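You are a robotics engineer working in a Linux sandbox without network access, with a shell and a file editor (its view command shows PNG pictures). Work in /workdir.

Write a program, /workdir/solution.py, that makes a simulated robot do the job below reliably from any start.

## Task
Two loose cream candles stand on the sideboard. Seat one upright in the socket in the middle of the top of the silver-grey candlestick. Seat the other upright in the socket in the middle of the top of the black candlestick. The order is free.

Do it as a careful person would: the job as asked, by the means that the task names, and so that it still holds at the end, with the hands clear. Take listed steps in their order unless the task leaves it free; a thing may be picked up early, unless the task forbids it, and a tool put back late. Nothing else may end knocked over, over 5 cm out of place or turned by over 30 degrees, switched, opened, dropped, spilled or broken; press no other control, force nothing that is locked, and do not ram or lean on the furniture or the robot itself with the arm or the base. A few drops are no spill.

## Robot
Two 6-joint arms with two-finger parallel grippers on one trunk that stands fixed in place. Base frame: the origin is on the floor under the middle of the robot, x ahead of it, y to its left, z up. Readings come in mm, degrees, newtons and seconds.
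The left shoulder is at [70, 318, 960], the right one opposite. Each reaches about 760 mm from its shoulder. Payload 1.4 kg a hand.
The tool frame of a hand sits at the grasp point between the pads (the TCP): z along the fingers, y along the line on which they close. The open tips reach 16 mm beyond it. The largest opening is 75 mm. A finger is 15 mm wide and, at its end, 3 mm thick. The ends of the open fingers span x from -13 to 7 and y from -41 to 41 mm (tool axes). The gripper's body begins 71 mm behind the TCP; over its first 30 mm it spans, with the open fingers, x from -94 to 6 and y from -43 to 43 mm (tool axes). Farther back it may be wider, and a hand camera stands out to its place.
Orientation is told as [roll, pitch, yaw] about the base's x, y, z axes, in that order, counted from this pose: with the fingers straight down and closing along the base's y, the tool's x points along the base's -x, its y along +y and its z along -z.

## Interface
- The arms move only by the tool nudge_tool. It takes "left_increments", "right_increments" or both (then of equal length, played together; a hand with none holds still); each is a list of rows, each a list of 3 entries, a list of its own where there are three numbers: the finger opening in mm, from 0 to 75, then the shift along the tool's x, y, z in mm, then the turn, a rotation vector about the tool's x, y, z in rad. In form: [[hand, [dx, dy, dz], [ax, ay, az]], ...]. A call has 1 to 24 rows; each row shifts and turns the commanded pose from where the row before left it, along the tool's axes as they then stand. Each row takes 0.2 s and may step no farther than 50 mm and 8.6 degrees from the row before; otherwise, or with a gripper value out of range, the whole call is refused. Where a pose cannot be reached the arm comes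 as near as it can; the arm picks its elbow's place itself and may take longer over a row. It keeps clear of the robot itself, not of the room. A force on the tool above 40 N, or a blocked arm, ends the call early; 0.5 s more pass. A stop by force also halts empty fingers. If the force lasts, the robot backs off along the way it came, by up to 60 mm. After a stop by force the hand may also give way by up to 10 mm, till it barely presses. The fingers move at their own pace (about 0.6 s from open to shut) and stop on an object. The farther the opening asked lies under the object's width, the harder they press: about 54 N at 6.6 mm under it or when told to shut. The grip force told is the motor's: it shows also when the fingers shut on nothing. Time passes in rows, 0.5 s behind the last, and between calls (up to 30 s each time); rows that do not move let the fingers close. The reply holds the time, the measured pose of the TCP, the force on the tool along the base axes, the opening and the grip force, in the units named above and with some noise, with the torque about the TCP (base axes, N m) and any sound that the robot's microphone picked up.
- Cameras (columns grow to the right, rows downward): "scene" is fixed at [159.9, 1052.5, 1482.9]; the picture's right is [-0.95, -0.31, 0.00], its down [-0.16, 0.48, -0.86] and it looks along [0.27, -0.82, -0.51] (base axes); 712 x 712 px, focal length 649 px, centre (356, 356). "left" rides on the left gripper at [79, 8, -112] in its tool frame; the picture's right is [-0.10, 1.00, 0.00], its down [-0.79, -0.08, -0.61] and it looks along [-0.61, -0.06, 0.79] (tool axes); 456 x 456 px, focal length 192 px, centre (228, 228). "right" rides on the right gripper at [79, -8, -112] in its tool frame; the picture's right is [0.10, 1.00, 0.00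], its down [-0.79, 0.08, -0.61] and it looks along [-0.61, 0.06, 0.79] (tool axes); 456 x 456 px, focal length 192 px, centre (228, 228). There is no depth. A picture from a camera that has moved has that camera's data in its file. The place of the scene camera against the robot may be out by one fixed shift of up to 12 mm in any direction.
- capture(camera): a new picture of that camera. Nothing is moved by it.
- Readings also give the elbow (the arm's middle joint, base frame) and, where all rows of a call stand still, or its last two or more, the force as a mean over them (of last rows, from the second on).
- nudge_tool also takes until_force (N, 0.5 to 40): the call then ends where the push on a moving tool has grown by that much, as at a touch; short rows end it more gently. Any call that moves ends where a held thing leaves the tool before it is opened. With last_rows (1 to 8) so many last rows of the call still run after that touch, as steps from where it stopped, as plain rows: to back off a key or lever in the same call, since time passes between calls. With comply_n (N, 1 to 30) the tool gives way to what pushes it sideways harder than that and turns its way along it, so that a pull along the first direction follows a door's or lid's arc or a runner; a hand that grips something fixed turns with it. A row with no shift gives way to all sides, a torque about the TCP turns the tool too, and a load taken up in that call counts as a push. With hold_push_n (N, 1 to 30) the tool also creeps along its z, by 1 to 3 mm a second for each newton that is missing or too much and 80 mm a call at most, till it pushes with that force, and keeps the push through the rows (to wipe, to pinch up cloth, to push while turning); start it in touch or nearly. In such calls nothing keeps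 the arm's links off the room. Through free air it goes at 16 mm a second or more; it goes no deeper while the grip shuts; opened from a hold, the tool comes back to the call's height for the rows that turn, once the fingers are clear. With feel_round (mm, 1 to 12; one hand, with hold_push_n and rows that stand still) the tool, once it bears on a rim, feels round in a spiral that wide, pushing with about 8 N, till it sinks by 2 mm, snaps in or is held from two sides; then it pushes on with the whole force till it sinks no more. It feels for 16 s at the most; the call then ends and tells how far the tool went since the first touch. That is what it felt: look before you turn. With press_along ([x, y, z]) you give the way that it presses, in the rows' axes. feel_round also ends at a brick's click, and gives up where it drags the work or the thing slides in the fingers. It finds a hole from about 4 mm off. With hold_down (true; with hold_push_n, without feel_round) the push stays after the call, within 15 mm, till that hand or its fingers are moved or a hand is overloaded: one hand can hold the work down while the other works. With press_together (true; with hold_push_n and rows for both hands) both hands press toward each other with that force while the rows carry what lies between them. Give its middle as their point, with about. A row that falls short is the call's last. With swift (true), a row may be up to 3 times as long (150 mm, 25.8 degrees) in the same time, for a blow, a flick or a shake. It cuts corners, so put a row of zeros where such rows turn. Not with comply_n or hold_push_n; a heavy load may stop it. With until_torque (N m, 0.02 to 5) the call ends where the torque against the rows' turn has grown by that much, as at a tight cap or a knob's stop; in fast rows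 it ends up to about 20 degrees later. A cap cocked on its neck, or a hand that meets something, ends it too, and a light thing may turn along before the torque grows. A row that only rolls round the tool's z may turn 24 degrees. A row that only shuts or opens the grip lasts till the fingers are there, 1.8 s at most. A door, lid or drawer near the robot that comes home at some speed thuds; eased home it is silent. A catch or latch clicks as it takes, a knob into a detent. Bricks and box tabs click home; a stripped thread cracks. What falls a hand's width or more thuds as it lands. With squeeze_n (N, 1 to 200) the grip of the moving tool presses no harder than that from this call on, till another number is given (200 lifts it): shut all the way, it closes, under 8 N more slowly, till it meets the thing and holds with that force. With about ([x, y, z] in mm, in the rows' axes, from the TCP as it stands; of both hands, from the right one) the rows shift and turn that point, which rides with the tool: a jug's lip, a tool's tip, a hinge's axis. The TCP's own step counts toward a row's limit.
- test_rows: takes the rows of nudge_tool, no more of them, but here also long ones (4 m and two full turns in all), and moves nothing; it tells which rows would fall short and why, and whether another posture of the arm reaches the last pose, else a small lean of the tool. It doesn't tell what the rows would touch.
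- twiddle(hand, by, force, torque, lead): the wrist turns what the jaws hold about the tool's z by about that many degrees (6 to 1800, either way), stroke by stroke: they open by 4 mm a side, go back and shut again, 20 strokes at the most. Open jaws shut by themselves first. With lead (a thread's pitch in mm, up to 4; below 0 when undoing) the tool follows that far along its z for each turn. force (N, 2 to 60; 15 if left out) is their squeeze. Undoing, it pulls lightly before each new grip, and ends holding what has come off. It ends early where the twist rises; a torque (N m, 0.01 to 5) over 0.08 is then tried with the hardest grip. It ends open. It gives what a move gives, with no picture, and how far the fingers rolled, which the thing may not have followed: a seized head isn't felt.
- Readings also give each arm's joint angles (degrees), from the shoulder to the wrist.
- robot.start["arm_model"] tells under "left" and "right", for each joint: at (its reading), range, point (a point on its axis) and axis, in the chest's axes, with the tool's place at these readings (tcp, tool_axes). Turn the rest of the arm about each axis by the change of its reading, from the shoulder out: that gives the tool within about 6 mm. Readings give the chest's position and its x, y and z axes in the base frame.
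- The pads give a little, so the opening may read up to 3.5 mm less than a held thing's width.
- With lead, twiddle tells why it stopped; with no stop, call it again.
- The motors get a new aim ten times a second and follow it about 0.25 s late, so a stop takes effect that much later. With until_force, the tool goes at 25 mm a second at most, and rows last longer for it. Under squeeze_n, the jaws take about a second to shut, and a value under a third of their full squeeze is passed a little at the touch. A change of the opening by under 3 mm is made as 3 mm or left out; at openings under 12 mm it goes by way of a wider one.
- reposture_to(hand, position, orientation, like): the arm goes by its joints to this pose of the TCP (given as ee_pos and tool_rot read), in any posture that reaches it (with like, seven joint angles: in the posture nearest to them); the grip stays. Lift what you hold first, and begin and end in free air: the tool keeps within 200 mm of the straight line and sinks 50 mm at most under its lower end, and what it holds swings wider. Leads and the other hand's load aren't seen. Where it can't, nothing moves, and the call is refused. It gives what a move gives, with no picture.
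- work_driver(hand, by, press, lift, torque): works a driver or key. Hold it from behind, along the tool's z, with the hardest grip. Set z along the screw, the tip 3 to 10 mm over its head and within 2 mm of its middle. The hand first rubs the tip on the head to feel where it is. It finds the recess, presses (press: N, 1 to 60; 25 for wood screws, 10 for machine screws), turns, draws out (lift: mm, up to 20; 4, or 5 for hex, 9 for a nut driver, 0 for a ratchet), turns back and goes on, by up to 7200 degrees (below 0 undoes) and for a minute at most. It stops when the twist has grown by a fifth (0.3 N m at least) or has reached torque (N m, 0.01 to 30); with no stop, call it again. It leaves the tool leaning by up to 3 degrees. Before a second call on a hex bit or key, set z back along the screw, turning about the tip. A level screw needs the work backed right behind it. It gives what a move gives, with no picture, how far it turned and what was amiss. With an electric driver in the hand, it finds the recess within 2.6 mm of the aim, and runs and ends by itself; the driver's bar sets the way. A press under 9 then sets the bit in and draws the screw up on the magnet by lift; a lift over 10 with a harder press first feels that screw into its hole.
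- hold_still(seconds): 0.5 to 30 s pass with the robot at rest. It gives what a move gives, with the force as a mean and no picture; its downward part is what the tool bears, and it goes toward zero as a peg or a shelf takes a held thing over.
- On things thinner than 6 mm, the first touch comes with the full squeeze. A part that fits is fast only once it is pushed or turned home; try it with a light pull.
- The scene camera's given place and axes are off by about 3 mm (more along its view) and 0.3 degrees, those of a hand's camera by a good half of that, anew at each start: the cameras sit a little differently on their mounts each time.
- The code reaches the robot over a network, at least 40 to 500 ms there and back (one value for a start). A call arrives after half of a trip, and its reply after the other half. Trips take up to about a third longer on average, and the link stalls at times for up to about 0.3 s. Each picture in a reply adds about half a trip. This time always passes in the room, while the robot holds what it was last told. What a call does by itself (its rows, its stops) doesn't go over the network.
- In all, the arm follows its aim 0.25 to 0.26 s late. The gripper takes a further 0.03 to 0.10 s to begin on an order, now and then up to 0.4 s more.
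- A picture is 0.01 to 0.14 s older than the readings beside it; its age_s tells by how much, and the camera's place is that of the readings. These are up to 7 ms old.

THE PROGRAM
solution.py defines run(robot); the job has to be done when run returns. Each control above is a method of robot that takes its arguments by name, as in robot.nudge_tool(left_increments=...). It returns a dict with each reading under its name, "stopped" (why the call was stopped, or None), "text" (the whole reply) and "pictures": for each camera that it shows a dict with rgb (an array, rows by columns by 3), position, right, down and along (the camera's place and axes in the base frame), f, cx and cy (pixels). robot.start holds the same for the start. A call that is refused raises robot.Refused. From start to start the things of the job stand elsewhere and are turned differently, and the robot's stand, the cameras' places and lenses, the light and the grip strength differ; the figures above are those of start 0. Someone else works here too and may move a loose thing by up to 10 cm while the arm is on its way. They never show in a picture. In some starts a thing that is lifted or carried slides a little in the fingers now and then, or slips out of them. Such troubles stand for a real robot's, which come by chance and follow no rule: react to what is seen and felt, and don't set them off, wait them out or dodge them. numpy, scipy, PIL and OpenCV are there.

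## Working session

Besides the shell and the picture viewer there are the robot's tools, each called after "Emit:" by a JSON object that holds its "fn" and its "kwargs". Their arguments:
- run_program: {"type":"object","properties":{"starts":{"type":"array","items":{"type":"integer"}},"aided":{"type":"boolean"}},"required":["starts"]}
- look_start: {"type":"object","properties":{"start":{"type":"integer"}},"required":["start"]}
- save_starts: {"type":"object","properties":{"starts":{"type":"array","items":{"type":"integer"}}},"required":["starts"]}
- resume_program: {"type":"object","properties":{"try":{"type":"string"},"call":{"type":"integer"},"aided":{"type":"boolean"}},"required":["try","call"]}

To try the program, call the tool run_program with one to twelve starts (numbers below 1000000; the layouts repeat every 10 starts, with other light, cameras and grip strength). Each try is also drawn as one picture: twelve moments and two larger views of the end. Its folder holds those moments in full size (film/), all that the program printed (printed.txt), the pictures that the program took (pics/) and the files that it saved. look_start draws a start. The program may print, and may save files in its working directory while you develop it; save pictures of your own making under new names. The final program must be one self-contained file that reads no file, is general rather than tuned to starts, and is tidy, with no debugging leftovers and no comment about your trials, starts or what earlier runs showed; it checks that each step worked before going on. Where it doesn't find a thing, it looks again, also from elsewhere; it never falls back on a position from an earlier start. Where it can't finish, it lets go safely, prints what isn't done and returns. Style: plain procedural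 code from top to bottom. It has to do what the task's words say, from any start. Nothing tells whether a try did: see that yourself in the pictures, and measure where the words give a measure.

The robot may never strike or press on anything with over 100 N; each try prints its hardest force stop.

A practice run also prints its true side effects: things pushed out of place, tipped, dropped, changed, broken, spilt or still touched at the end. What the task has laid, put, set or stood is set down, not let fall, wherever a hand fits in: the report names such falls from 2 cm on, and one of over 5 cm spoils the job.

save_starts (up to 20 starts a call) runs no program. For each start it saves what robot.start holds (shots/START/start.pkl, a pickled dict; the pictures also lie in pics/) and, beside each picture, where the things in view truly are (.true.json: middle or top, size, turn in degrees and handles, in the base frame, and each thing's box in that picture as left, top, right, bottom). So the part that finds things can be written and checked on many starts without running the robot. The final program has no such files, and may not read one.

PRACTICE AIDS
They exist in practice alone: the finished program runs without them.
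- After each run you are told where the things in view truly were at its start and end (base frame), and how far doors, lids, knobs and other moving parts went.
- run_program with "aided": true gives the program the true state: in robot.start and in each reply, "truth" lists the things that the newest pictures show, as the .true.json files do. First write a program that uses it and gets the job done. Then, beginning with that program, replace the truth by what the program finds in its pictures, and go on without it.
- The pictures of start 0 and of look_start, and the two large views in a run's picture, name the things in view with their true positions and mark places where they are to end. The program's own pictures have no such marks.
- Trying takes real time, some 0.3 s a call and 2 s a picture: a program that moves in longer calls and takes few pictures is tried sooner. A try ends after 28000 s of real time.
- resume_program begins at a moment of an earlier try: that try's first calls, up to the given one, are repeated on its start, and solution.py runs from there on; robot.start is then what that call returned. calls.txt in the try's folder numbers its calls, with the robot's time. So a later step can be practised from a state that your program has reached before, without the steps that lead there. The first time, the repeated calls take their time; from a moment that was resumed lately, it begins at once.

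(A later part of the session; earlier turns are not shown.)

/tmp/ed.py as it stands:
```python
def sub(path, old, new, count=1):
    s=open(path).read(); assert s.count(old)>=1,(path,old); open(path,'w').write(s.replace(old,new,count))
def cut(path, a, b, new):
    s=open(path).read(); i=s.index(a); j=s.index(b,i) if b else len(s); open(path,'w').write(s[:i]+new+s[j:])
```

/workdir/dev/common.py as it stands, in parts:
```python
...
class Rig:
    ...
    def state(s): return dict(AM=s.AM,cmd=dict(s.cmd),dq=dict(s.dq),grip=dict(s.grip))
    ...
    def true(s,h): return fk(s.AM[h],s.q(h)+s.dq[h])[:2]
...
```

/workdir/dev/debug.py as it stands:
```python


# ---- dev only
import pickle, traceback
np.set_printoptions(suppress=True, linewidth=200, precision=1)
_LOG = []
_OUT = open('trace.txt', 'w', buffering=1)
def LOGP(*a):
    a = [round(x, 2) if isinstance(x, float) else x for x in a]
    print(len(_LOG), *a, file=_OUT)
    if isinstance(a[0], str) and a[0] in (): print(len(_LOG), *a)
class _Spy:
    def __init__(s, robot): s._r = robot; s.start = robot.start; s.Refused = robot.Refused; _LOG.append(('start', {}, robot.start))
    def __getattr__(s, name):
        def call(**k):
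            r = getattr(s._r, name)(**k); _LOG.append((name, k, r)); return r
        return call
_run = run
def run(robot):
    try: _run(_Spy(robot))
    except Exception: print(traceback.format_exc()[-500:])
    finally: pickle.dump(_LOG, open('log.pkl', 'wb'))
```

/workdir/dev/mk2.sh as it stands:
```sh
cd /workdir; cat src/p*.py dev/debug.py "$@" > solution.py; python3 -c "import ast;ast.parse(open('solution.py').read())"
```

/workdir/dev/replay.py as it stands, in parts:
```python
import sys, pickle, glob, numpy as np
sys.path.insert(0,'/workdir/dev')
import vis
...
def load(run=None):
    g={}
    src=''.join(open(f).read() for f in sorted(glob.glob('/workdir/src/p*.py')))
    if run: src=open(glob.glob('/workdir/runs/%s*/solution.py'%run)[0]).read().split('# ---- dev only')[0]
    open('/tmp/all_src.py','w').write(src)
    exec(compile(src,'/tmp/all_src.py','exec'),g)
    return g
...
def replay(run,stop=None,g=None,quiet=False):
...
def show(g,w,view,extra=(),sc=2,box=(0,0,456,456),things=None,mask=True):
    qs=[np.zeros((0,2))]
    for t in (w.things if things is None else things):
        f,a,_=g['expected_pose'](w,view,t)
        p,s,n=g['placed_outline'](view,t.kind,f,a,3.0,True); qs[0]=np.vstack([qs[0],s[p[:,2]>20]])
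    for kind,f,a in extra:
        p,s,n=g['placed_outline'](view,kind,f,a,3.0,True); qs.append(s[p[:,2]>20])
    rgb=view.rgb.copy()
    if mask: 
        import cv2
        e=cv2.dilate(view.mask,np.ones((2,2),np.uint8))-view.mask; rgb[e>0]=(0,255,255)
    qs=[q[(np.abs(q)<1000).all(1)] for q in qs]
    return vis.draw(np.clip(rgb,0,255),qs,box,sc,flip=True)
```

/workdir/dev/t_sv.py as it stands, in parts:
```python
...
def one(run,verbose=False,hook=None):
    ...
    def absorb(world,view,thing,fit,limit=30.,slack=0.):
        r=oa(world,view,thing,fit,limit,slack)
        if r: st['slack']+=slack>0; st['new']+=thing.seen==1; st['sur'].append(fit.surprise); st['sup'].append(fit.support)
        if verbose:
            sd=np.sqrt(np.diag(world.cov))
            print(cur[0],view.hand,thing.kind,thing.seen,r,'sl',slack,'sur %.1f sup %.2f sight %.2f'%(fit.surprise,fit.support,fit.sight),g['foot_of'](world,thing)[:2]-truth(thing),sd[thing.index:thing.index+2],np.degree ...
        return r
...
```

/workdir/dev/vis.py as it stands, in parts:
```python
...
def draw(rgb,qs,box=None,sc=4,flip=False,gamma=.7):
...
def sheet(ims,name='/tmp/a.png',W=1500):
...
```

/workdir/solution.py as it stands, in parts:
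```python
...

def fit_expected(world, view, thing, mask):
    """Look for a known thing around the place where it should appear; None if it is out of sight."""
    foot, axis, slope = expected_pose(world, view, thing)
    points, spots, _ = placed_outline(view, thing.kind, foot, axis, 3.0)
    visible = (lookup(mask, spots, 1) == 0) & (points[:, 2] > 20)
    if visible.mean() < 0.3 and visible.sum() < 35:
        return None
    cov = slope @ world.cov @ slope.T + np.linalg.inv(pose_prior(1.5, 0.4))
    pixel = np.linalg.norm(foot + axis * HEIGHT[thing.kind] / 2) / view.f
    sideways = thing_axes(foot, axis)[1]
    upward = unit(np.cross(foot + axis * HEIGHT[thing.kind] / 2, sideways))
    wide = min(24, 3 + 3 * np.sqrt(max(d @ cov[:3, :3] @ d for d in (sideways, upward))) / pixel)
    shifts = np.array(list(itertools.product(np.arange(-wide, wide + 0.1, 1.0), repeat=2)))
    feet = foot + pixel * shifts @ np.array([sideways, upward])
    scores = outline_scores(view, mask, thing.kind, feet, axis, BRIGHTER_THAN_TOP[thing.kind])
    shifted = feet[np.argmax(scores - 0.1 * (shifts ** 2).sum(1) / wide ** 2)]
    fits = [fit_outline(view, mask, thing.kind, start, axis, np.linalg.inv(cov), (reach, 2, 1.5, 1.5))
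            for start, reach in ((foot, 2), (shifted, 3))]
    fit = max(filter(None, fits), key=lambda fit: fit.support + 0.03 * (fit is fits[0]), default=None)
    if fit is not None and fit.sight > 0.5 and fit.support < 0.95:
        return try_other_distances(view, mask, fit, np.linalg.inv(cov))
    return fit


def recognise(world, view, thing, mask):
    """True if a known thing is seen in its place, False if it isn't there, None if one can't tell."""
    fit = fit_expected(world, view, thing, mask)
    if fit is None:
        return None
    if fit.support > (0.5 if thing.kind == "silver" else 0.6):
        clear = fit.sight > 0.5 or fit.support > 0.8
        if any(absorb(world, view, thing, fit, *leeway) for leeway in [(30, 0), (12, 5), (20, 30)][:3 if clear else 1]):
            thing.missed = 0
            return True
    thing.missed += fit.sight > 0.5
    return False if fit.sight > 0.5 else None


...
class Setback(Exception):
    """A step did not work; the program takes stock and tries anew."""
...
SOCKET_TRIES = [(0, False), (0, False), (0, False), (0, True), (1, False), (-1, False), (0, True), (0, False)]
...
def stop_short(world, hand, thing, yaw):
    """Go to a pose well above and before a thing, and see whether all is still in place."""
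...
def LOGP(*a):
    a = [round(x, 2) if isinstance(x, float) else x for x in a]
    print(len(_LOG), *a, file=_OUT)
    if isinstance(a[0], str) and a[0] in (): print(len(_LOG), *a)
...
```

View /workdir/runs/020_start138/film.png

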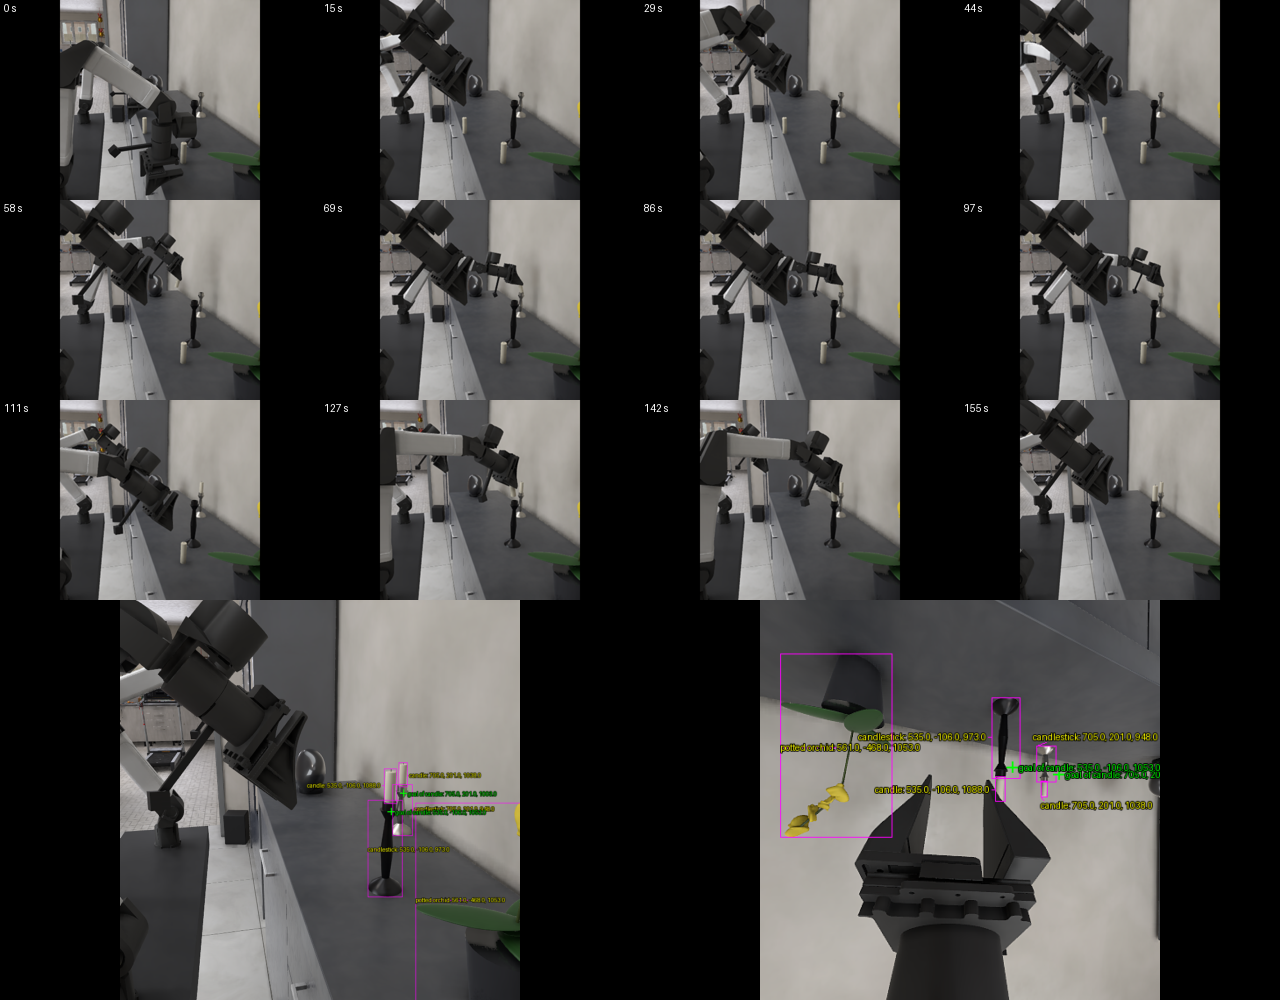

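```bash
cd /workdir && cp solution.py bak/solution_020_dev.py && cat > dev/exp_faults.py <<'E'

# ---- dev only: induced faults
_L={0:(441,383),1:(500,86),2:(443,335),3:(425,211),4:(448,78),5:(414,108),6:(420,189),7:(619,291),8:(360,42),9:(504,58)}
_F={}
_run2=run
def run(robot):
    txt=str(robot.start.get('truth'))
    LOGP('truth',txt[:600])
    pts=[np.array(t.get('middle',[0,0,0])[:2],float) for t in robot.start['truth']] if isinstance(robot.start['truth'],list) else []
    _F['lay']=min(_L,key=lambda k:min(np.linalg.norm(p-_L[k]) for p in pts)); LOGP('layout',_F['lay'])
    _run2(robot)
def _once(name,lays):
    if _F['lay'] in lays and name not in _F: _F[name]=1; LOGP('FAULT',name); return True
def _move(world,thing,d): world.state[thing.index:thing.index+2]+=d
_take=take_candle
def take_candle(world,job):
    if _once('candle',(0,)): _move(world,job.candle,[-40,-60])
    if _once('candle',(3,)): _move(world,job.candle,[45,-15])
    if _once('candle',(7,)): _move(world,job.candle,[-10,18])
    if _once('others',(5,)):
        for t in world.things:
            if t is not job.candle and t is not job.stick: _move(world,t,[-30,55])
    _take(world,job)
_seat=seat_candle
def seat_candle(world,job):
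    global SOCKET_TRIES, ATTEMPTS
    if _once('stick',(1,)): _move(world,job.stick,[40,70])
    if _once('stick',(4,)): _move(world,job.stick,[25,-15])
    if _once('putdown',(2,8)):
        keep=SOCKET_TRIES; SOCKET_TRIES=[]
        try: _seat(world,job)
        finally: SOCKET_TRIES=keep
    if _F['lay']==9:
        stop_short(world,job.hand,job.stick,job.seat_yaw); raise Setback('induced')
    if _once('drop',(6,)):
        stop_short(world,job.hand,job.stick,job.seat_yaw)
        world.robot.nudge_tool(**{job.hand+'_increments':[[35,[0,0,0],[0,0,0]]]*3+[[0,[0,0,0],[0,0,0]]]*5})
    _seat(world,job)
ATTEMPTS=4
E
python3 -c "
import json,glob;print(open(sorted(glob.glob('shots/*/pics/*scene*.true.json'))[0]).read()[:500])"; sh dev/mk2.sh dev/exp_faults.py
```

```text
{"time_s": 0.0, "things": [{"name": "candle", "centre": [441.0, 383.0, 917.0], "size": [20.0, 20.0, 75.0], "yaw": -172.0, "tilt": 0, "foot_top_z": [880.0, 955.0], "box": [310, 416, 326, 467]}, {"name": "candlestick", "centre": [561.0, 437.0, 948.0], "size": [70.0, 70.0, 136.0], "yaw": -1.0, "tilt": 0, "foot_top_z": [880.0, 1016.0], "box": [200, 383, 250, 486]}, {"name": "candle", "centre": [559.0, 186.0, 917.0], "size": [20.0, 20.0, 75.0], "yaw": -32.0, "tilt": 0, "foot_top_z": [880.0, 955.0], "
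```

```bash
cd /workdir && python3 - <<'E'
exec(open('/tmp/ed.py').read())
cut('dev/exp_faults.py',"    txt=str(","    _F['lay']=min","""    T=robot.start['truth']; T=T.get('things',T) if isinstance(T,dict) else T
    pts=[np.array(t['centre'][:2],float) for t in T if 'centre' in t]
""")
E
ls runs | grep -E '^01[5-7]'; python3 - <<'E'
import pickle,glob
l=pickle.load(open(glob.glob('/workdir/runs/016*/log.pkl')[0],'rb')); print(str(l[0][2].get('truth'))[:300])
E
sh dev/mk2.sh dev/exp_faults.py
```

```text
015_start70
016_start78
016_start82
016_start85
016_start87
016_start88
016_start98
017_start68
017_start87
017_start88
017_start98
[{'name': 'candle', 'centre': [619.0, 291.0, 917.0], 'size': [20.0, 20.0, 75.0], 'yaw': -53.0, 'tilt': 0, 'foot_top_z': [880.0, 955.0]}, {'name': 'candlestick', 'centre': [664.0, 382.0, 948.0], 'size': [70.0, 70.0, 136.0], 'yaw': -39.0, 'tilt': 0, 'foot_top_z': [880.0, 1016.0]}, {'name': 'candle', '
```

Emit:
{"fn": "run_program", "kwargs": {"starts": [0,1,2,3,4,5,6,7,8,9], "aided": true}}

```text
start 0: the program ran to its end; ended at 193 s after 143 calls; force stops 0; side effects: none; picture: runs/021_start0/film.png
truly, at the start (base frame, mm): candle middle [441.0, 383.0, 917.0], turned -172.0 degrees; candlestick middle [561.0, 437.0, 948.0], turned -1.0 degrees; candle middle [559.0, 186.0, 917.0], turned -32.0 degrees; candlestick middle [452.0, 77.0, 973.0], turned 82.0 degrees; potted orchid middle [561.0, -270.0, 1053.0], turned -90.0 degrees; sideboard top drawer middle [513.0, -250.0, 651.0], slid to 0.0 (shut 0.0, open 300.0); round ornament middle [550.0, 700.0, 965.0], turned -90.0 degrees; candlestick middle [520.0, -650.0, 938.0], turned -90.0 degrees; candle middle [520.0, -650.0, 1017.0], turned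 -90.0 degrees
truly, at the end (base frame, mm): candle middle [561.0, 437.0, 1038.0], turned -171.0 degrees; candlestick middle [561.0, 437.0, 948.0], turned -1.0 degrees; candle middle [452.0, 77.0, 1088.0], turned -50.0 degrees; candlestick middle [452.0, 77.0, 973.0], turned 82.0 degrees; potted orchid middle [561.0, -270.0, 1053.0], turned -90.0 degrees; candle middle [520.0, -650.0, 1017.0], turned -90.0 degrees
truly, parts that move: sideboard top drawer slides from 0 (shut) to 300 (open) mm: 0 at the start, 0 to 0 on the way, 0 at the end
Setback: the candle is not where it was
Setback: the candle is not where it was

start 1: the program ran to its end; ended at 178 s after 118 calls; force stops 0; side effects: none; picture: runs/021_start1/film.png
truly, at the start (base frame, mm): candle middle [500.0, 86.0, 917.0], turned -108.0 degrees; candlestick middle [399.0, 141.0, 948.0], turned 63.0 degrees; candle middle [405.0, 18.0, 917.0], turned 63.0 degrees; candlestick middle [566.0, -164.0, 973.0], turned -140.0 degrees; potted orchid middle [462.0, -426.0, 1053.0], turned -90.0 degrees; sideboard top drawer middle [513.0, -250.0, 651.0], slid to 0.0 (shut 0.0, open 300.0); candlestick middle [520.0, -650.0, 938.0], turned -90.0 degrees
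truly, at the end (base frame, mm): candle middle [399.0, 141.0, 1038.0], turned -103.0 degrees; candlestick middle [399.0, 141.0, 948.0], turned 63.0 degrees; candle middle [567.0, -164.0, 1088.0], turned 37.0 degrees; candlestick middle [566.0, -164.0, 973.0], turned -140.0 degrees; potted orchid middle [462.0, -426.0, 1053.0], turned -90.0 degrees
truly, parts that move: sideboard top drawer slides from 0 (shut) to 300 (open) mm: 0 at the start, 0 to 0 on the way, 0 at the end
Setback: the black candlestick is not where it was

start 2: the program ran to its end; ended at 188 s after 139 calls; force stops 0; side effects: none; picture: runs/021_start2/film.png
truly, at the start (base frame, mm): candle middle [443.0, 335.0, 917.0], turned 113.0 degrees; candlestick middle [552.0, 185.0, 948.0], turned -166.0 degrees; candle middle [458.0, 177.0, 917.0], turned -99.0 degrees; candlestick middle [455.0, 79.0, 973.0], turned 100.0 degrees; potted orchid middle [561.0, -295.0, 1053.0], turned -90.0 degrees; sideboard top drawer middle [513.0, -200.0, 651.0], slid to 0.0 (shut 0.0, open 300.0); round ornament middle [550.0, 750.0, 965.0], turned -90.0 degrees; candlestick middle [520.0, -600.0, 938.0], turned -90.0 degrees; candle middle [520.0, -600.0, 1017.0], turned -90.0 degrees
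truly, at the end (base frame, mm): candle middle [553.0, 185.0, 1038.0], turned 100.0 degrees; candlestick middle [552.0, 185.0, 948.0], turned -166.0 degrees; candle middle [455.0, 79.0, 1088.0], turned -110.0 degrees; candlestick middle [455.0, 79.0, 973.0], turned 100.0 degrees; potted orchid middle [561.0, -295.0, 1053.0], turned -90.0 degrees; candle middle [520.0, -600.0, 1017.0], turned -90.0 degrees
truly, parts that move: sideboard top drawer slides from 0 (shut) to 300 (open) mm: 0 at the start, 0 to 0 on the way, 0 at the end
Setback: the candle did not go into the silver-grey candlestick

start 3: the program ran to its end; ended at 153 s after 120 calls; force stops 0; side effects: none; picture: runs/021_start3/film.png
truly, at the start (base frame, mm): candle middle [425.0, 211.0, 917.0], turned 6.0 degrees; candlestick middle [498.0, 293.0, 948.0], turned 96.0 degrees; candle middle [391.0, -33.0, 917.0], turned -146.0 degrees; candlestick middle [490.0, -46.0, 973.0], turned 139.0 degrees; potted orchid middle [463.0, -426.0, 1053.0], turned -90.0 degrees; sideboard top drawer middle [513.0, -250.0, 651.0], slid to 0.0 (shut 0.0, open 300.0); candlestick middle [520.0, -650.0, 938.0], turned -90.0 degrees; candle middle [520.0, -650.0, 1017.0], turned -90.0 degrees
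truly, at the end (base frame, mm): candle middle [498.0, 293.0, 1038.0], turned 19.0 degrees; candlestick middle [498.0, 293.0, 948.0], turned 96.0 degrees; candle middle [490.0, -46.0, 1088.0], turned -156.0 degrees; candlestick middle [490.0, -46.0, 973.0], turned 139.0 degrees; potted orchid middle [463.0, -426.0, 1053.0], turned -90.0 degrees; candle middle [520.0, -650.0, 1017.0], turned -90.0 degrees
truly, parts that move: sideboard top drawer slides from 0 (shut) to 300 (open) mm: 0 at the start, 0 to 0 on the way, 0 at the end
Setback: the candle is not where it was

start 4: the program ran to its end; ended at 154 s after 122 calls; force stops 0; side effects: none; picture: runs/021_start4/film.png
truly, at the start (base frame, mm): candle middle [448.0, 78.0, 917.0], turned -63.0 degrees; candlestick middle [468.0, 217.0, 948.0], turned 30.0 degrees; candle middle [442.0, 133.0, 917.0], turned -33.0 degrees; candlestick middle [437.0, -78.0, 973.0], turned 116.0 degrees; potted orchid middle [561.0, -348.0, 1053.0], turned -90.0 degrees; sideboard top drawer middle [513.0, -300.0, 651.0], slid to 0.0 (shut 0.0, open 300.0); round ornament middle [550.0, 650.0, 965.0], turned -90.0 degrees
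truly, at the end (base frame, mm): candle middle [467.0, 217.0, 1038.0], turned -51.0 degrees; candlestick middle [468.0, 217.0, 948.0], turned 30.0 degrees; candle middle [438.0, -78.0, 1088.0], turned -86.0 degrees; candlestick middle [437.0, -78.0, 973.0], turned 116.0 degrees; potted orchid middle [561.0, -348.0, 1053.0], turned -90.0 degrees
truly, parts that move: sideboard top drawer slides from 0 (shut) to 300 (open) mm: 0 at the start, 0 to 0 on the way, 0 at the end
Setback: the black candlestick is not where it was

start 5: the program ran to its end; ended at 186 s after 134 calls; force stops 0; side effects: none; picture: runs/021_start5/film.png
truly, at the start (base frame, mm): candle middle [414.0, 108.0, 917.0], turned -14.0 degrees; candlestick middle [617.0, 29.0, 948.0], turned 177.0 degrees; candle middle [355.0, -163.0, 917.0], turned 145.0 degrees; candlestick middle [536.0, -126.0, 973.0], turned -124.0 degrees; potted orchid middle [511.0, -514.0, 1053.0], turned -90.0 degrees; candle middle [470.0, -700.0, 1017.0], turned -90.0 degrees; candlestick middle [470.0, -700.0, 938.0], turned -90.0 degrees; round ornament middle [500.0, 650.0, 965.0], turned -90.0 degrees
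truly, at the end (base frame, mm): candle middle [616.0, 30.0, 1038.0], turned -10.0 degrees; candlestick middle [616.0, 30.0, 948.0], turned 177.0 degrees; candle middle [536.0, -126.0, 1088.0], turned 135.0 degrees; candlestick middle [536.0, -126.0, 973.0], turned -124.0 degrees; potted orchid middle [511.0, -514.0, 1053.0], turned -90.0 degrees
truly, parts that move: sideboard top drawer slides from 0 (shut) to 300 (open) mm: 0 at the start, 0 to 0 on the way, 0 at the end

start 6: the program ran to its end; ended at 200 s after 150 calls; force stops 0; side effects: none; picture: runs/021_start6/film.png
truly, at the start (base frame, mm): candle middle [420.0, 189.0, 917.0], turned 64.0 degrees; candlestick middle [512.0, 270.0, 948.0], turned -47.0 degrees; candle middle [484.0, 52.0, 917.0], turned 137.0 degrees; candlestick middle [519.0, -62.0, 973.0], turned 138.0 degrees; potted orchid middle [561.0, -363.0, 1053.0], turned -90.0 degrees; sideboard top drawer middle [513.0, -250.0, 651.0], slid to 0.0 (shut 0.0, open 300.0)
truly, at the end (base frame, mm): candle middle [512.0, 270.0, 1038.0], turned 77.0 degrees; candlestick middle [512.0, 270.0, 948.0], turned -47.0 degrees; candle middle [519.0, -62.0, 1088.0], turned 126.0 degrees; candlestick middle [519.0, -62.0, 973.0], turned 138.0 degrees; potted orchid middle [561.0, -363.0, 1053.0], turned -90.0 degrees
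truly, parts that move: sideboard top drawer slides from 0 (shut) to 300 (open) mm: 0 at the start, 0 to 0 on the way, 0 at the end
Setback: the candle slipped out of the left hand
Setback: the silver-grey candlestick is not where it was

start 7: the program ran to its end; ended at 200 s after 151 calls; force stops 0; side effects: none; picture: runs/021_start7/film.png
truly, at the start (base frame, mm): candle middle [619.0, 291.0, 917.0], turned -53.0 degrees; candlestick middle [664.0, 382.0, 948.0], turned -39.0 degrees; candle middle [549.0, 28.0, 917.0], turned 89.0 degrees; candlestick middle [635.0, -39.0, 973.0], turned -72.0 degrees; potted orchid middle [611.0, -333.0, 1053.0], turned -90.0 degrees; sideboard top drawer middle [563.0, -300.0, 651.0], slid to 0.0 (shut 0.0, open 300.0)
truly, at the end (base frame, mm): candle middle [664.0, 382.0, 1038.0], turned -45.0 degrees; candlestick middle [664.0, 382.0, 948.0], turned -39.0 degrees; candle middle [636.0, -39.0, 1088.0], turned 81.0 degrees; candlestick middle [635.0, -39.0, 973.0], turned -72.0 degrees; potted orchid middle [611.0, -333.0, 1053.0], turned -90.0 degrees
truly, parts that move: sideboard top drawer slides from 0 (shut) to 300 (open) mm: 0 at the start, 0 to 0 on the way, 0 at the end
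Setback: the candle is not where it was
Setback: the black candlestick is not where it was

start 8: the program ran to its end; ended at 211 s after 173 calls; force stops 0; side effects: none; picture: runs/021_start8/film.png
truly, at the start (base frame, mm): candle middle [360.0, 42.0, 917.0], turned 174.0 degrees; candlestick middle [706.0, 200.0, 948.0], turned 62.0 degrees; candle middle [453.0, -223.0, 917.0], turned 27.0 degrees; candlestick middle [535.0, -106.0, 973.0], turned 95.0 degrees; potted orchid middle [561.0, -468.0, 1053.0], turned -90.0 degrees; sideboard top drawer middle [513.0, -250.0, 651.0], slid to 0.0 (shut 0.0, open 300.0); candlestick middle [520.0, -650.0, 938.0], turned -90.0 degrees; candle middle [520.0, -650.0, 1017.0], turned -90.0 degrees
truly, at the end (base frame, mm): candle middle [705.0, 200.0, 1038.0], turned -154.0 degrees; candlestick middle [705.0, 200.0, 948.0], turned 62.0 degrees; candle middle [536.0, -105.0, 1088.0], turned 40.0 degrees; candlestick middle [535.0, -106.0, 973.0], turned 95.0 degrees; potted orchid middle [561.0, -468.0, 1053.0], turned -90.0 degrees; candle middle [520.0, -650.0, 1017.0], turned -90.0 degrees
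truly, parts that move: sideboard top drawer slides from 0 (shut) to 300 (open) mm: 0 at the start, 0 to 0 on the way, 0 at the end
Setback: the candle did not go into the silver-grey candlestick

start 9: the program ran to its end; ended at 167 s after 112 calls; force stops 0; side effects: none; picture: runs/021_start9/film.png
truly, at the start (base frame, mm): candle middle [504.0, 58.0, 917.0], turned 168.0 degrees; candlestick middle [533.0, 288.0, 948.0], turned -42.0 degrees; candle middle [464.0, -31.0, 917.0], turned -161.0 degrees; candlestick middle [545.0, -40.0, 973.0], turned 45.0 degrees; potted orchid middle [513.0, -426.0, 1053.0], turned -90.0 degrees; sideboard top drawer middle [513.0, -250.0, 651.0], slid to 0.0 (shut 0.0, open 300.0); candlestick middle [520.0, -650.0, 938.0], turned -90.0 degrees; candle middle [520.0, -650.0, 1017.0], turned -90.0 degrees
truly, at the end (base frame, mm): candle middle [509.0, 57.0, 917.0], turned 173.0 degrees; candlestick middle [533.0, 288.0, 948.0], turned -42.0 degrees; candle middle [464.0, -31.0, 917.0], turned -161.0 degrees; candlestick middle [545.0, -40.0, 973.0], turned 45.0 degrees; potted orchid middle [513.0, -426.0, 1053.0], turned -90.0 degrees; candle middle [520.0, -650.0, 1017.0], turned -90.0 degrees
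truly, parts that move: sideboard top drawer slides from 0 (shut) to 300 (open) mm: 0 at the start, 0 to 0 on the way, 0 at the end
Setback: induced
Setback: induced
Setback: induced
Setback: induced
Not done: no candle is seated in the silver-grey candlestick.
Not done: no candle is seated in the black candlestick.
```

```bash
cd /workdir && for s in 0 5 6 7; do echo == $s; grep -E "FAULT|SETBACK|JOB|things|RESULT|lifted|grasp err" runs/021_start$s/trace.txt | cut -c1-260; done
```

```text
== 0
22 things [('black', 8, 0, -1, array([449.,  80.])), ('candle', 4, 0, 0, array([436., 392.])), ('candle', 6, 0, 0, array([555., 191.])), ('silver', 5, 0, -1, array([555., 444.]))] 48
22 JOB left silver [435.8 391.5 879.3] [32.2 -0.  27. ] 13.69 16.16 0.65
22 FAULT candle
24 SETBACK the candle is not where it was
44 things [('black', 17, 0, -1, array([448.,  80.])), ('candle', 13, 0, 0, array([554., 190.])), ('silver', 11, 0, -1, array([554., 443.])), ('candle', 4, 0, 0, array([435., 388.]))] 44
44 JOB left silver [434.6 387.7 879.9] [32.2 -0.  27. ] 13.18 16.12 0.66
50 grasp err [1.5 1.9 0.5]
52 grasp err [-1.4 -0.2  0.7]
54 lifted 0 [31.8  0.  26.1] [-0.8  0.  -0.6] [-0.4  0.2 -0.1] [-1.   0.1 -0.1] 0.93
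56 lifted 20 [31.8 -0.4 25.9] [-0.8 -0.  -0.6] [-0.  -0.  -0.2] [-0.   0.   0.2] 0.93
79 RESULT silver [ -0.2  -0.  -13.8]
83 JOB left black [584.4 167.3 880. ] [32.2 -0.  27. ] -14.2 -29.54 0.81
85 SETBACK the candle is not where it was
105 things [('black', 26, 0, -1, array([446.,  81.])), ('candle', 23, 0, 0, array([552., 195.])), ('silver', 23, 0, 3, array([553., 444.]))] 44
105 JOB left black [552.  194.9 880.1] [32.2 -0.  27. ] -12.06 -29.52 0.78
111 grasp err [-0.2 -1.   0.8]
113 lifted 0 [32.6 -0.5 26.8] [-0.8  0.  -0.6] [-1.1  0.  -0.3] [-0.4  0.  -0.1] 0.92
115 lifted 20 [32.8 -1.6 26.6] [-0.8 -0.  -0.6] [-0. -0.  0.] [-0.  -0.  -0.1] 0.98
138 RESULT black [  0.3  -0.5 -14.7]
== 5
22 things [('black', 8, 0, -1, array([ 532., -131.])), ('candle', 7, 0, 0, array([412., 105.])), ('silver', 8, 0, -1, array([615.,  23.])), ('candle', 6, 0, 0, array([ 350., -166.]))] 31
22 JOB left silver [412.2 104.6 879.3] [36.4 -0.  21. ] -29.01 -26.49 3.1
22 FAULT others
28 grasp err [ 0.6  0.6 -1.1]
30 lifted 0 [39.3  0.4 18.8] [-0.9  0.  -0.5] [ 0.1 -0.1  0.8] [-0.4  0.   0.1] 0.97
32 lifted 20 [38.9  0.5 19.5] [-0.9 -0.  -0.5] [-0.  -0.1 -0.2] [ 0.  -0.   0.1] 1.0
53 RESULT silver [ 3.   0.7 -0.3]
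70 RESULT silver [1.  0.5 1.1]
90 RESULT silver [  1.4   0.4 -14.8]
94 JOB right black [ 349.  -167.3  878.8] [32.2 -0.  27. ] 24.67 19.82 0.93
100 grasp err [-0.7  1.7  0.5]
102 grasp err [ 0.8 -1.1 -1.4]
104 lifted 0 [34.  -1.5 26.2] [-0.8  0.  -0.6] [0.9 0.3 0.1] [1.1 0.1 0.1] 0.85
106 lifted 20 [33.8 -0.6 26.1] [-0.8  0.  -0.6] [ 0.3 -0.2 -0.4] [-0.   0.   0.5] 0.93
129 RESULT black [  0.6   0.2 -14.6]
== 6
21 things [('black', 8, 0, -1, array([515., -68.])), ('candle', 7, 0, 0, array([420., 186.])), ('candle', 8, 0, 0, array([481.,  47.])), ('silver', 7, 0, -1, array([513., 266.]))] 32
21 JOB left silver [419.6 185.7 880.1] [32.2 -0.  27. ] -17.66 -4.28 0.62
27 grasp err [-0.9  0.3  1.6]
29 lifted 0 [32.1  0.8 26.6] [-0.8 -0.  -0.6] [-0.7  0.   0.9] [ 0.6 -0.  -0. ] 0.96
31 lifted 20 [31.6  0.1 27.4] [-0.8  0.  -0.6] [ 0.  -0.  -0.2] [-0.   0.   0.3] 0.97
31 FAULT drop
35 SETBACK the candle slipped out of the left hand
56 things [('black', 19, 0, -1, array([514., -69.])), ('candle', 20, 0, 0, array([481.,  46.])), ('silver', 18, 0, -1, array([512., 265.])), ('candle', 5, 0, 0, array([436., 270.]))] 33
56 JOB left silver [436.  270.2 879.7] [32.2 -0.  27. ] -4.55 -4.41 0.38
62 grasp err [-0.4  0.6 -1.2]
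64 lifted 0 [32.6  0.8 25.9] [-0.8  0.  -0.6] [-0.5  0.1  0. ] [ 0.5 -0.   0.1] 0.96
66 lifted 20 [32.6  0.3 25.8] [-0.8  0.  -0.6] [-0.  -0.1 -0.2] [-0.   0.   0.2] 0.85
89 RESULT silver [  1.    0.7 -15.1]
93 JOB right black [481.1  45.1 880. ] [32.2 -0.  27. ] 39.34 26.88 0.6
99 grasp err [-1.2  0.6  0.3]
101 lifted 0 [31.2  0.4 26.7] [-0.8 -0.  -0.6] [-1.2  0.2  0.9] [-1.1 -0.1  0.1] 0.98
103 lifted 20 [30.3 -0.7 27.2] [-0.8 -0.  -0.6] [ 0.  -0.  -0.3] [-0.1  0.   0.5] 1.0
126 RESULT black [ -0.7   0.1 -14.4]
131 SETBACK the silver-grey candlestick is not where it was
149 things [('black', 39, 0, 3, array([514., -70.])), ('silver', 38, 0, 3, array([514., 265.]))] 32
== 7
26 things [('black', 9, 0, -1, array([626., -47.])), ('candle', 9, 0, 0, array([613., 285.])), ('silver', 9, 0, -1, array([659., 376.])), ('candle', 9, 0, 0, array([539.,  22.]))] 35
26 JOB left silver [613.  285.  881.8] [34.4 -0.  24.1] -1.56 7.21 0.96
26 FAULT candle
28 SETBACK the candle is not where it was
48 things [('black', 17, 0, -1, array([625., -50.])), ('candle', 17, 0, 0, array([613., 283.])), ('silver', 17, 0, -1, array([660., 373.])), ('candle', 17, 0, 0, array([539.,  19.]))] 31
48 JOB left silver [612.9 282.8 882.5] [34.4 -0.  24.1] -1.79 6.96 0.99
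54 grasp err [-1.8  1.   0.5]
56 lifted 0 [34.9  1.2 22.4] [-0.8 -0.  -0.6] [-2.1  0.2  0.2] [ 0.2 -0.  -0.2] 0.74
58 lifted 20 [34.8 -1.  22.4] [-0.8  0.  -0.6] [ 0.  -0.1  0. ] [-0.1  0.  -0.2] 0.95
81 RESULT silver [  1.1  -0.2 -15.9]
85 JOB right black [538.5  19.1 880.7] [57.7 -0.  23.3] 33.7 23.9 4.28
91 grasp err [-4.7  0.8  1.7]
93 grasp err [-0.8  1.3 -0.2]
95 grasp err [-0.7  0.2 -0.5]
97 lifted 0 [55.4  0.3 22.7] [-0.9  0.  -0.4] [-4.   0.3  1.1] [0.7 0.  0.2] 0.95
99 lifted 20 [54.1 -3.6 23.4] [-0.9  0.  -0.4] [ 0.   0.3 -0.8] [-0.1 -0.2  0.8] 0.98
103 SETBACK the black candlestick is not where it was
123 things [('black', 31, 0, -1, array([622., -53.])), ('silver', 39, 0, 3, array([658., 370.]))] 25
146 RESULT black [  0.8  -0.1 -14. ]
```

View /workdir/runs/021_start6/film.png

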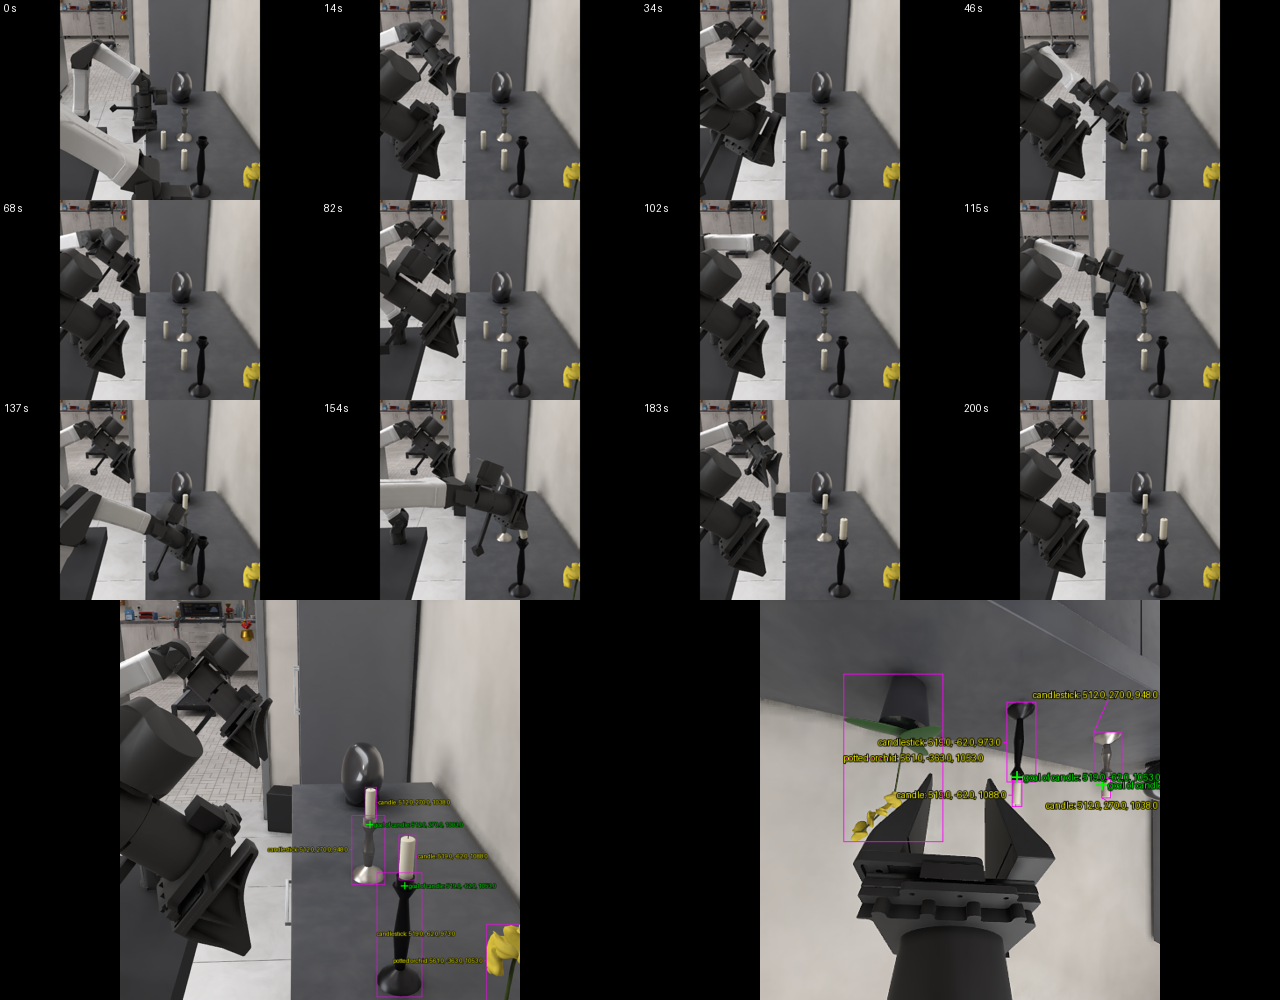

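```bash
cd /workdir && export OMP_NUM_THREADS=1 && cat > /tmp/t40.py <<'E'
import sys; sys.path.insert(0,'/workdir/dev')
from replay import *
run=sys.argv[1]; calls=[int(x) for x in sys.argv[2].split(',')] if len(sys.argv)>2 else []
src=open(glob.glob('/workdir/runs/%s*/solution.py'%run)[0]).read()
g=load(run); g['LOGP']=lambda *a:None
if '# ---- dev only: induced' in src: exec(src[src.index('# ---- dev only: induced'):],g)
oa=g['absorb']; ims=[]
def absorb(w,v,t,fit,limit=30.,slack=0.):
    p=g['foot_of'](w,t).copy(); e=g['expected_pose'](w,v,t)
    r=oa(w,v,t,fit,limit,slack)
    d=g['foot_of'](w,t)-p
    if (slack and r) or (t.seen>1 and np.linalg.norm(d)>6) or (not r and slack in(0,30)): print(g['_mock'].i,v.hand,t.kind,'ok' if r else 'no','slack',slack,'sur %.1f sup %.2f sight %.2f'%(fit.surprise,fit.support,fit.sight),d,'dist %.0f'%np.linalg.norm(fit.foot))
    return r
g['absorb']=absorb
orc=g['recognise']
def recognise(w,v,t,mask):
    e=g['expected_pose'](w,v,t); fit=g['fit_expected'](w,v,t,mask)
    r=orc(w,v,t,mask)
    if r is False: print(g['_mock'].i,v.hand,t.kind,'MISSED sup %.2f sight %.2f dist %.0f'%(fit.support,fit.sight,np.linalg.norm(fit.foot)))
    if g['_mock'].i in calls and fit is not None:
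        s0=g['placed_outline'](v,t.kind,e[0],e[1],3.,True)[1]; s1=g['placed_outline'](v,t.kind,fit.foot,fit.axis,3.,True)[1]
        import cv2
        rgb=v.rgb.copy(); ed=cv2.dilate(mask,np.ones((2,2),np.uint8))-mask; rgb[ed>0]=(0,200,200)
        a=np.vstack([s0,s1]); box=np.r_[a.min(0)-20,a.max(0)+20]
        im=vis.draw(np.clip(rgb,0,255),[s0,s1],box,4 if np.ptp(a,axis=0).max()<110 else 2,flip=True).copy(); cv2.putText(im,'%d %s'%(g['_mock'].i,t.kind),(2,14),0,.5,(255,255,0),1); ims.append(im)
    return r
g['recognise']=recognise
replay(run,None,g,True)
if ims: vis.sheet(ims)
E
for s in 0 6 7; do echo == $s; python3 /tmp/t40.py 021_start$s 2>&1 | tail -30; done
```

```text
== 0
8 left black ok slack 0 sur 11.9 sup 0.96 sight 1.00 [ -6.4 -10.7  -0.4] dist 415
10 left black ok slack 0 sur 6.6 sup 0.94 sight 1.00 [1.  6.7 0.5] dist 389
17 right candle no slack 0 sur 76.9 sup 0.83 sight 1.00 [0. 0. 0.] dist 854
17 right candle ok slack 5 sur 9.2 sup 0.83 sight 1.00 [-1.2  2.8 -0.1] dist 854
24 left candle MISSED sup 0.26 sight 1.00 dist 293
Setback: the candle is not where it was
28 left candle MISSED sup 0.14 sight 1.00 dist 386
50 left candle no slack 0 sur 167.3 sup 0.91 sight 1.00 [0. 0. 0.] dist 368
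50 left candle ok slack 30 sur 4.2 sup 0.91 sight 1.00 [ 38.7 -25.    0. ] dist 368
85 left candle MISSED sup 0.50 sight 1.00 dist 319
Setback: the candle is not where it was
89 left candle no slack 0 sur 136.8 sup 0.97 sight 1.00 [0. 0. 0.] dist 500
89 left candle ok slack 30 sur 1.5 sup 0.97 sight 1.00 [-27.6  21.9  -0. ] dist 500
104 right candle no slack 0 sur 45.8 sup 0.92 sight 1.00 [0. 0. 0.] dist 834
104 right candle ok slack 5 sur 6.4 sup 0.92 sight 1.00 [ 0.6  1.9 -0. ] dist 834
== 6
7 left black ok slack 0 sur 3.6 sup 0.96 sight 0.92 [-6.  -7.6 -0. ] dist 531
Setback: the candle slipped out of the left hand
131 left silver no slack 0 sur 429.1 sup 0.78 sight 1.00 [0. 0. 0.] dist 511
131 left silver no slack 30 sur 31.2 sup 0.78 sight 1.00 [0. 0. 0.] dist 511
131 left silver MISSED sup 0.78 sight 1.00 dist 511
Setback: the silver-grey candlestick is not where it was
142 right silver no slack 0 sur 35.6 sup 0.80 sight 1.00 [0. 0. 0.] dist 782
142 right silver ok slack 5 sur 5.6 sup 0.80 sight 1.00 [ 1.1  1.8 -0. ] dist 782
150 left silver no slack 0 sur 363.0 sup 0.70 sight 1.00 [0. 0. 0.] dist 508
150 left silver no slack 30 sur 28.4 sup 0.70 sight 1.00 [0. 0. 0.] dist 508
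150 left silver MISSED sup 0.70 sight 1.00 dist 508
== 7
9 left candle no slack 0 sur 142.1 sup 1.00 sight 1.00 [0. 0. 0.] dist 478
9 left candle ok slack 30 sur 1.6 sup 1.00 sight 1.00 [ 29.5 -17.6  -0. ] dist 478
14 right black ok slack 0 sur 5.2 sup 0.95 sight 0.61 [6.  7.8 0.2] dist 622
18 right candle no slack 0 sur 66.1 sup 0.81 sight 1.00 [0. 0. 0.] dist 794
18 right candle ok slack 5 sur 9.5 sup 0.81 sight 1.00 [ 1.6  2.  -0. ] dist 794
20 right candle MISSED sup 0.58 sight 1.00 dist 815
28 left candle MISSED sup 0.54 sight 1.00 dist 277
Setback: the candle is not where it was
32 left candle no slack 0 sur 350.1 sup 1.00 sight 1.00 [0. 0. 0.] dist 524
32 left candle ok slack 5 sur 8.3 sup 1.00 sight 1.00 [  1.7 -10.3   0.1] dist 524
103 right black no slack 0 sur 34.2 sup 0.74 sight 0.39 [0. 0. 0.] dist 248
Setback: the black candlestick is not where it was
```

```bash
cd /workdir && export OMP_NUM_THREADS=1 && python3 /tmp/t40.py 021_start0 50 >/dev/null; cp /tmp/a.png /tmp/b0.png; python3 /tmp/t40.py 021_start6 131,150 >/dev/null; cp /tmp/a.png /tmp/b1.png; python3 /tmp/t40.py 021_start7 8,9,103 > /dev/null; cp /tmp/a.png /tmp/b2.png; python3 - <<'E'
import sys; sys.path.insert(0,'/workdir/dev'); import vis,numpy as np
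from PIL import Image
vis.sheet([np.array(Image.open('/tmp/b%d.png'%i)) for i in range(3)])
E
```

```text
(no output)
```

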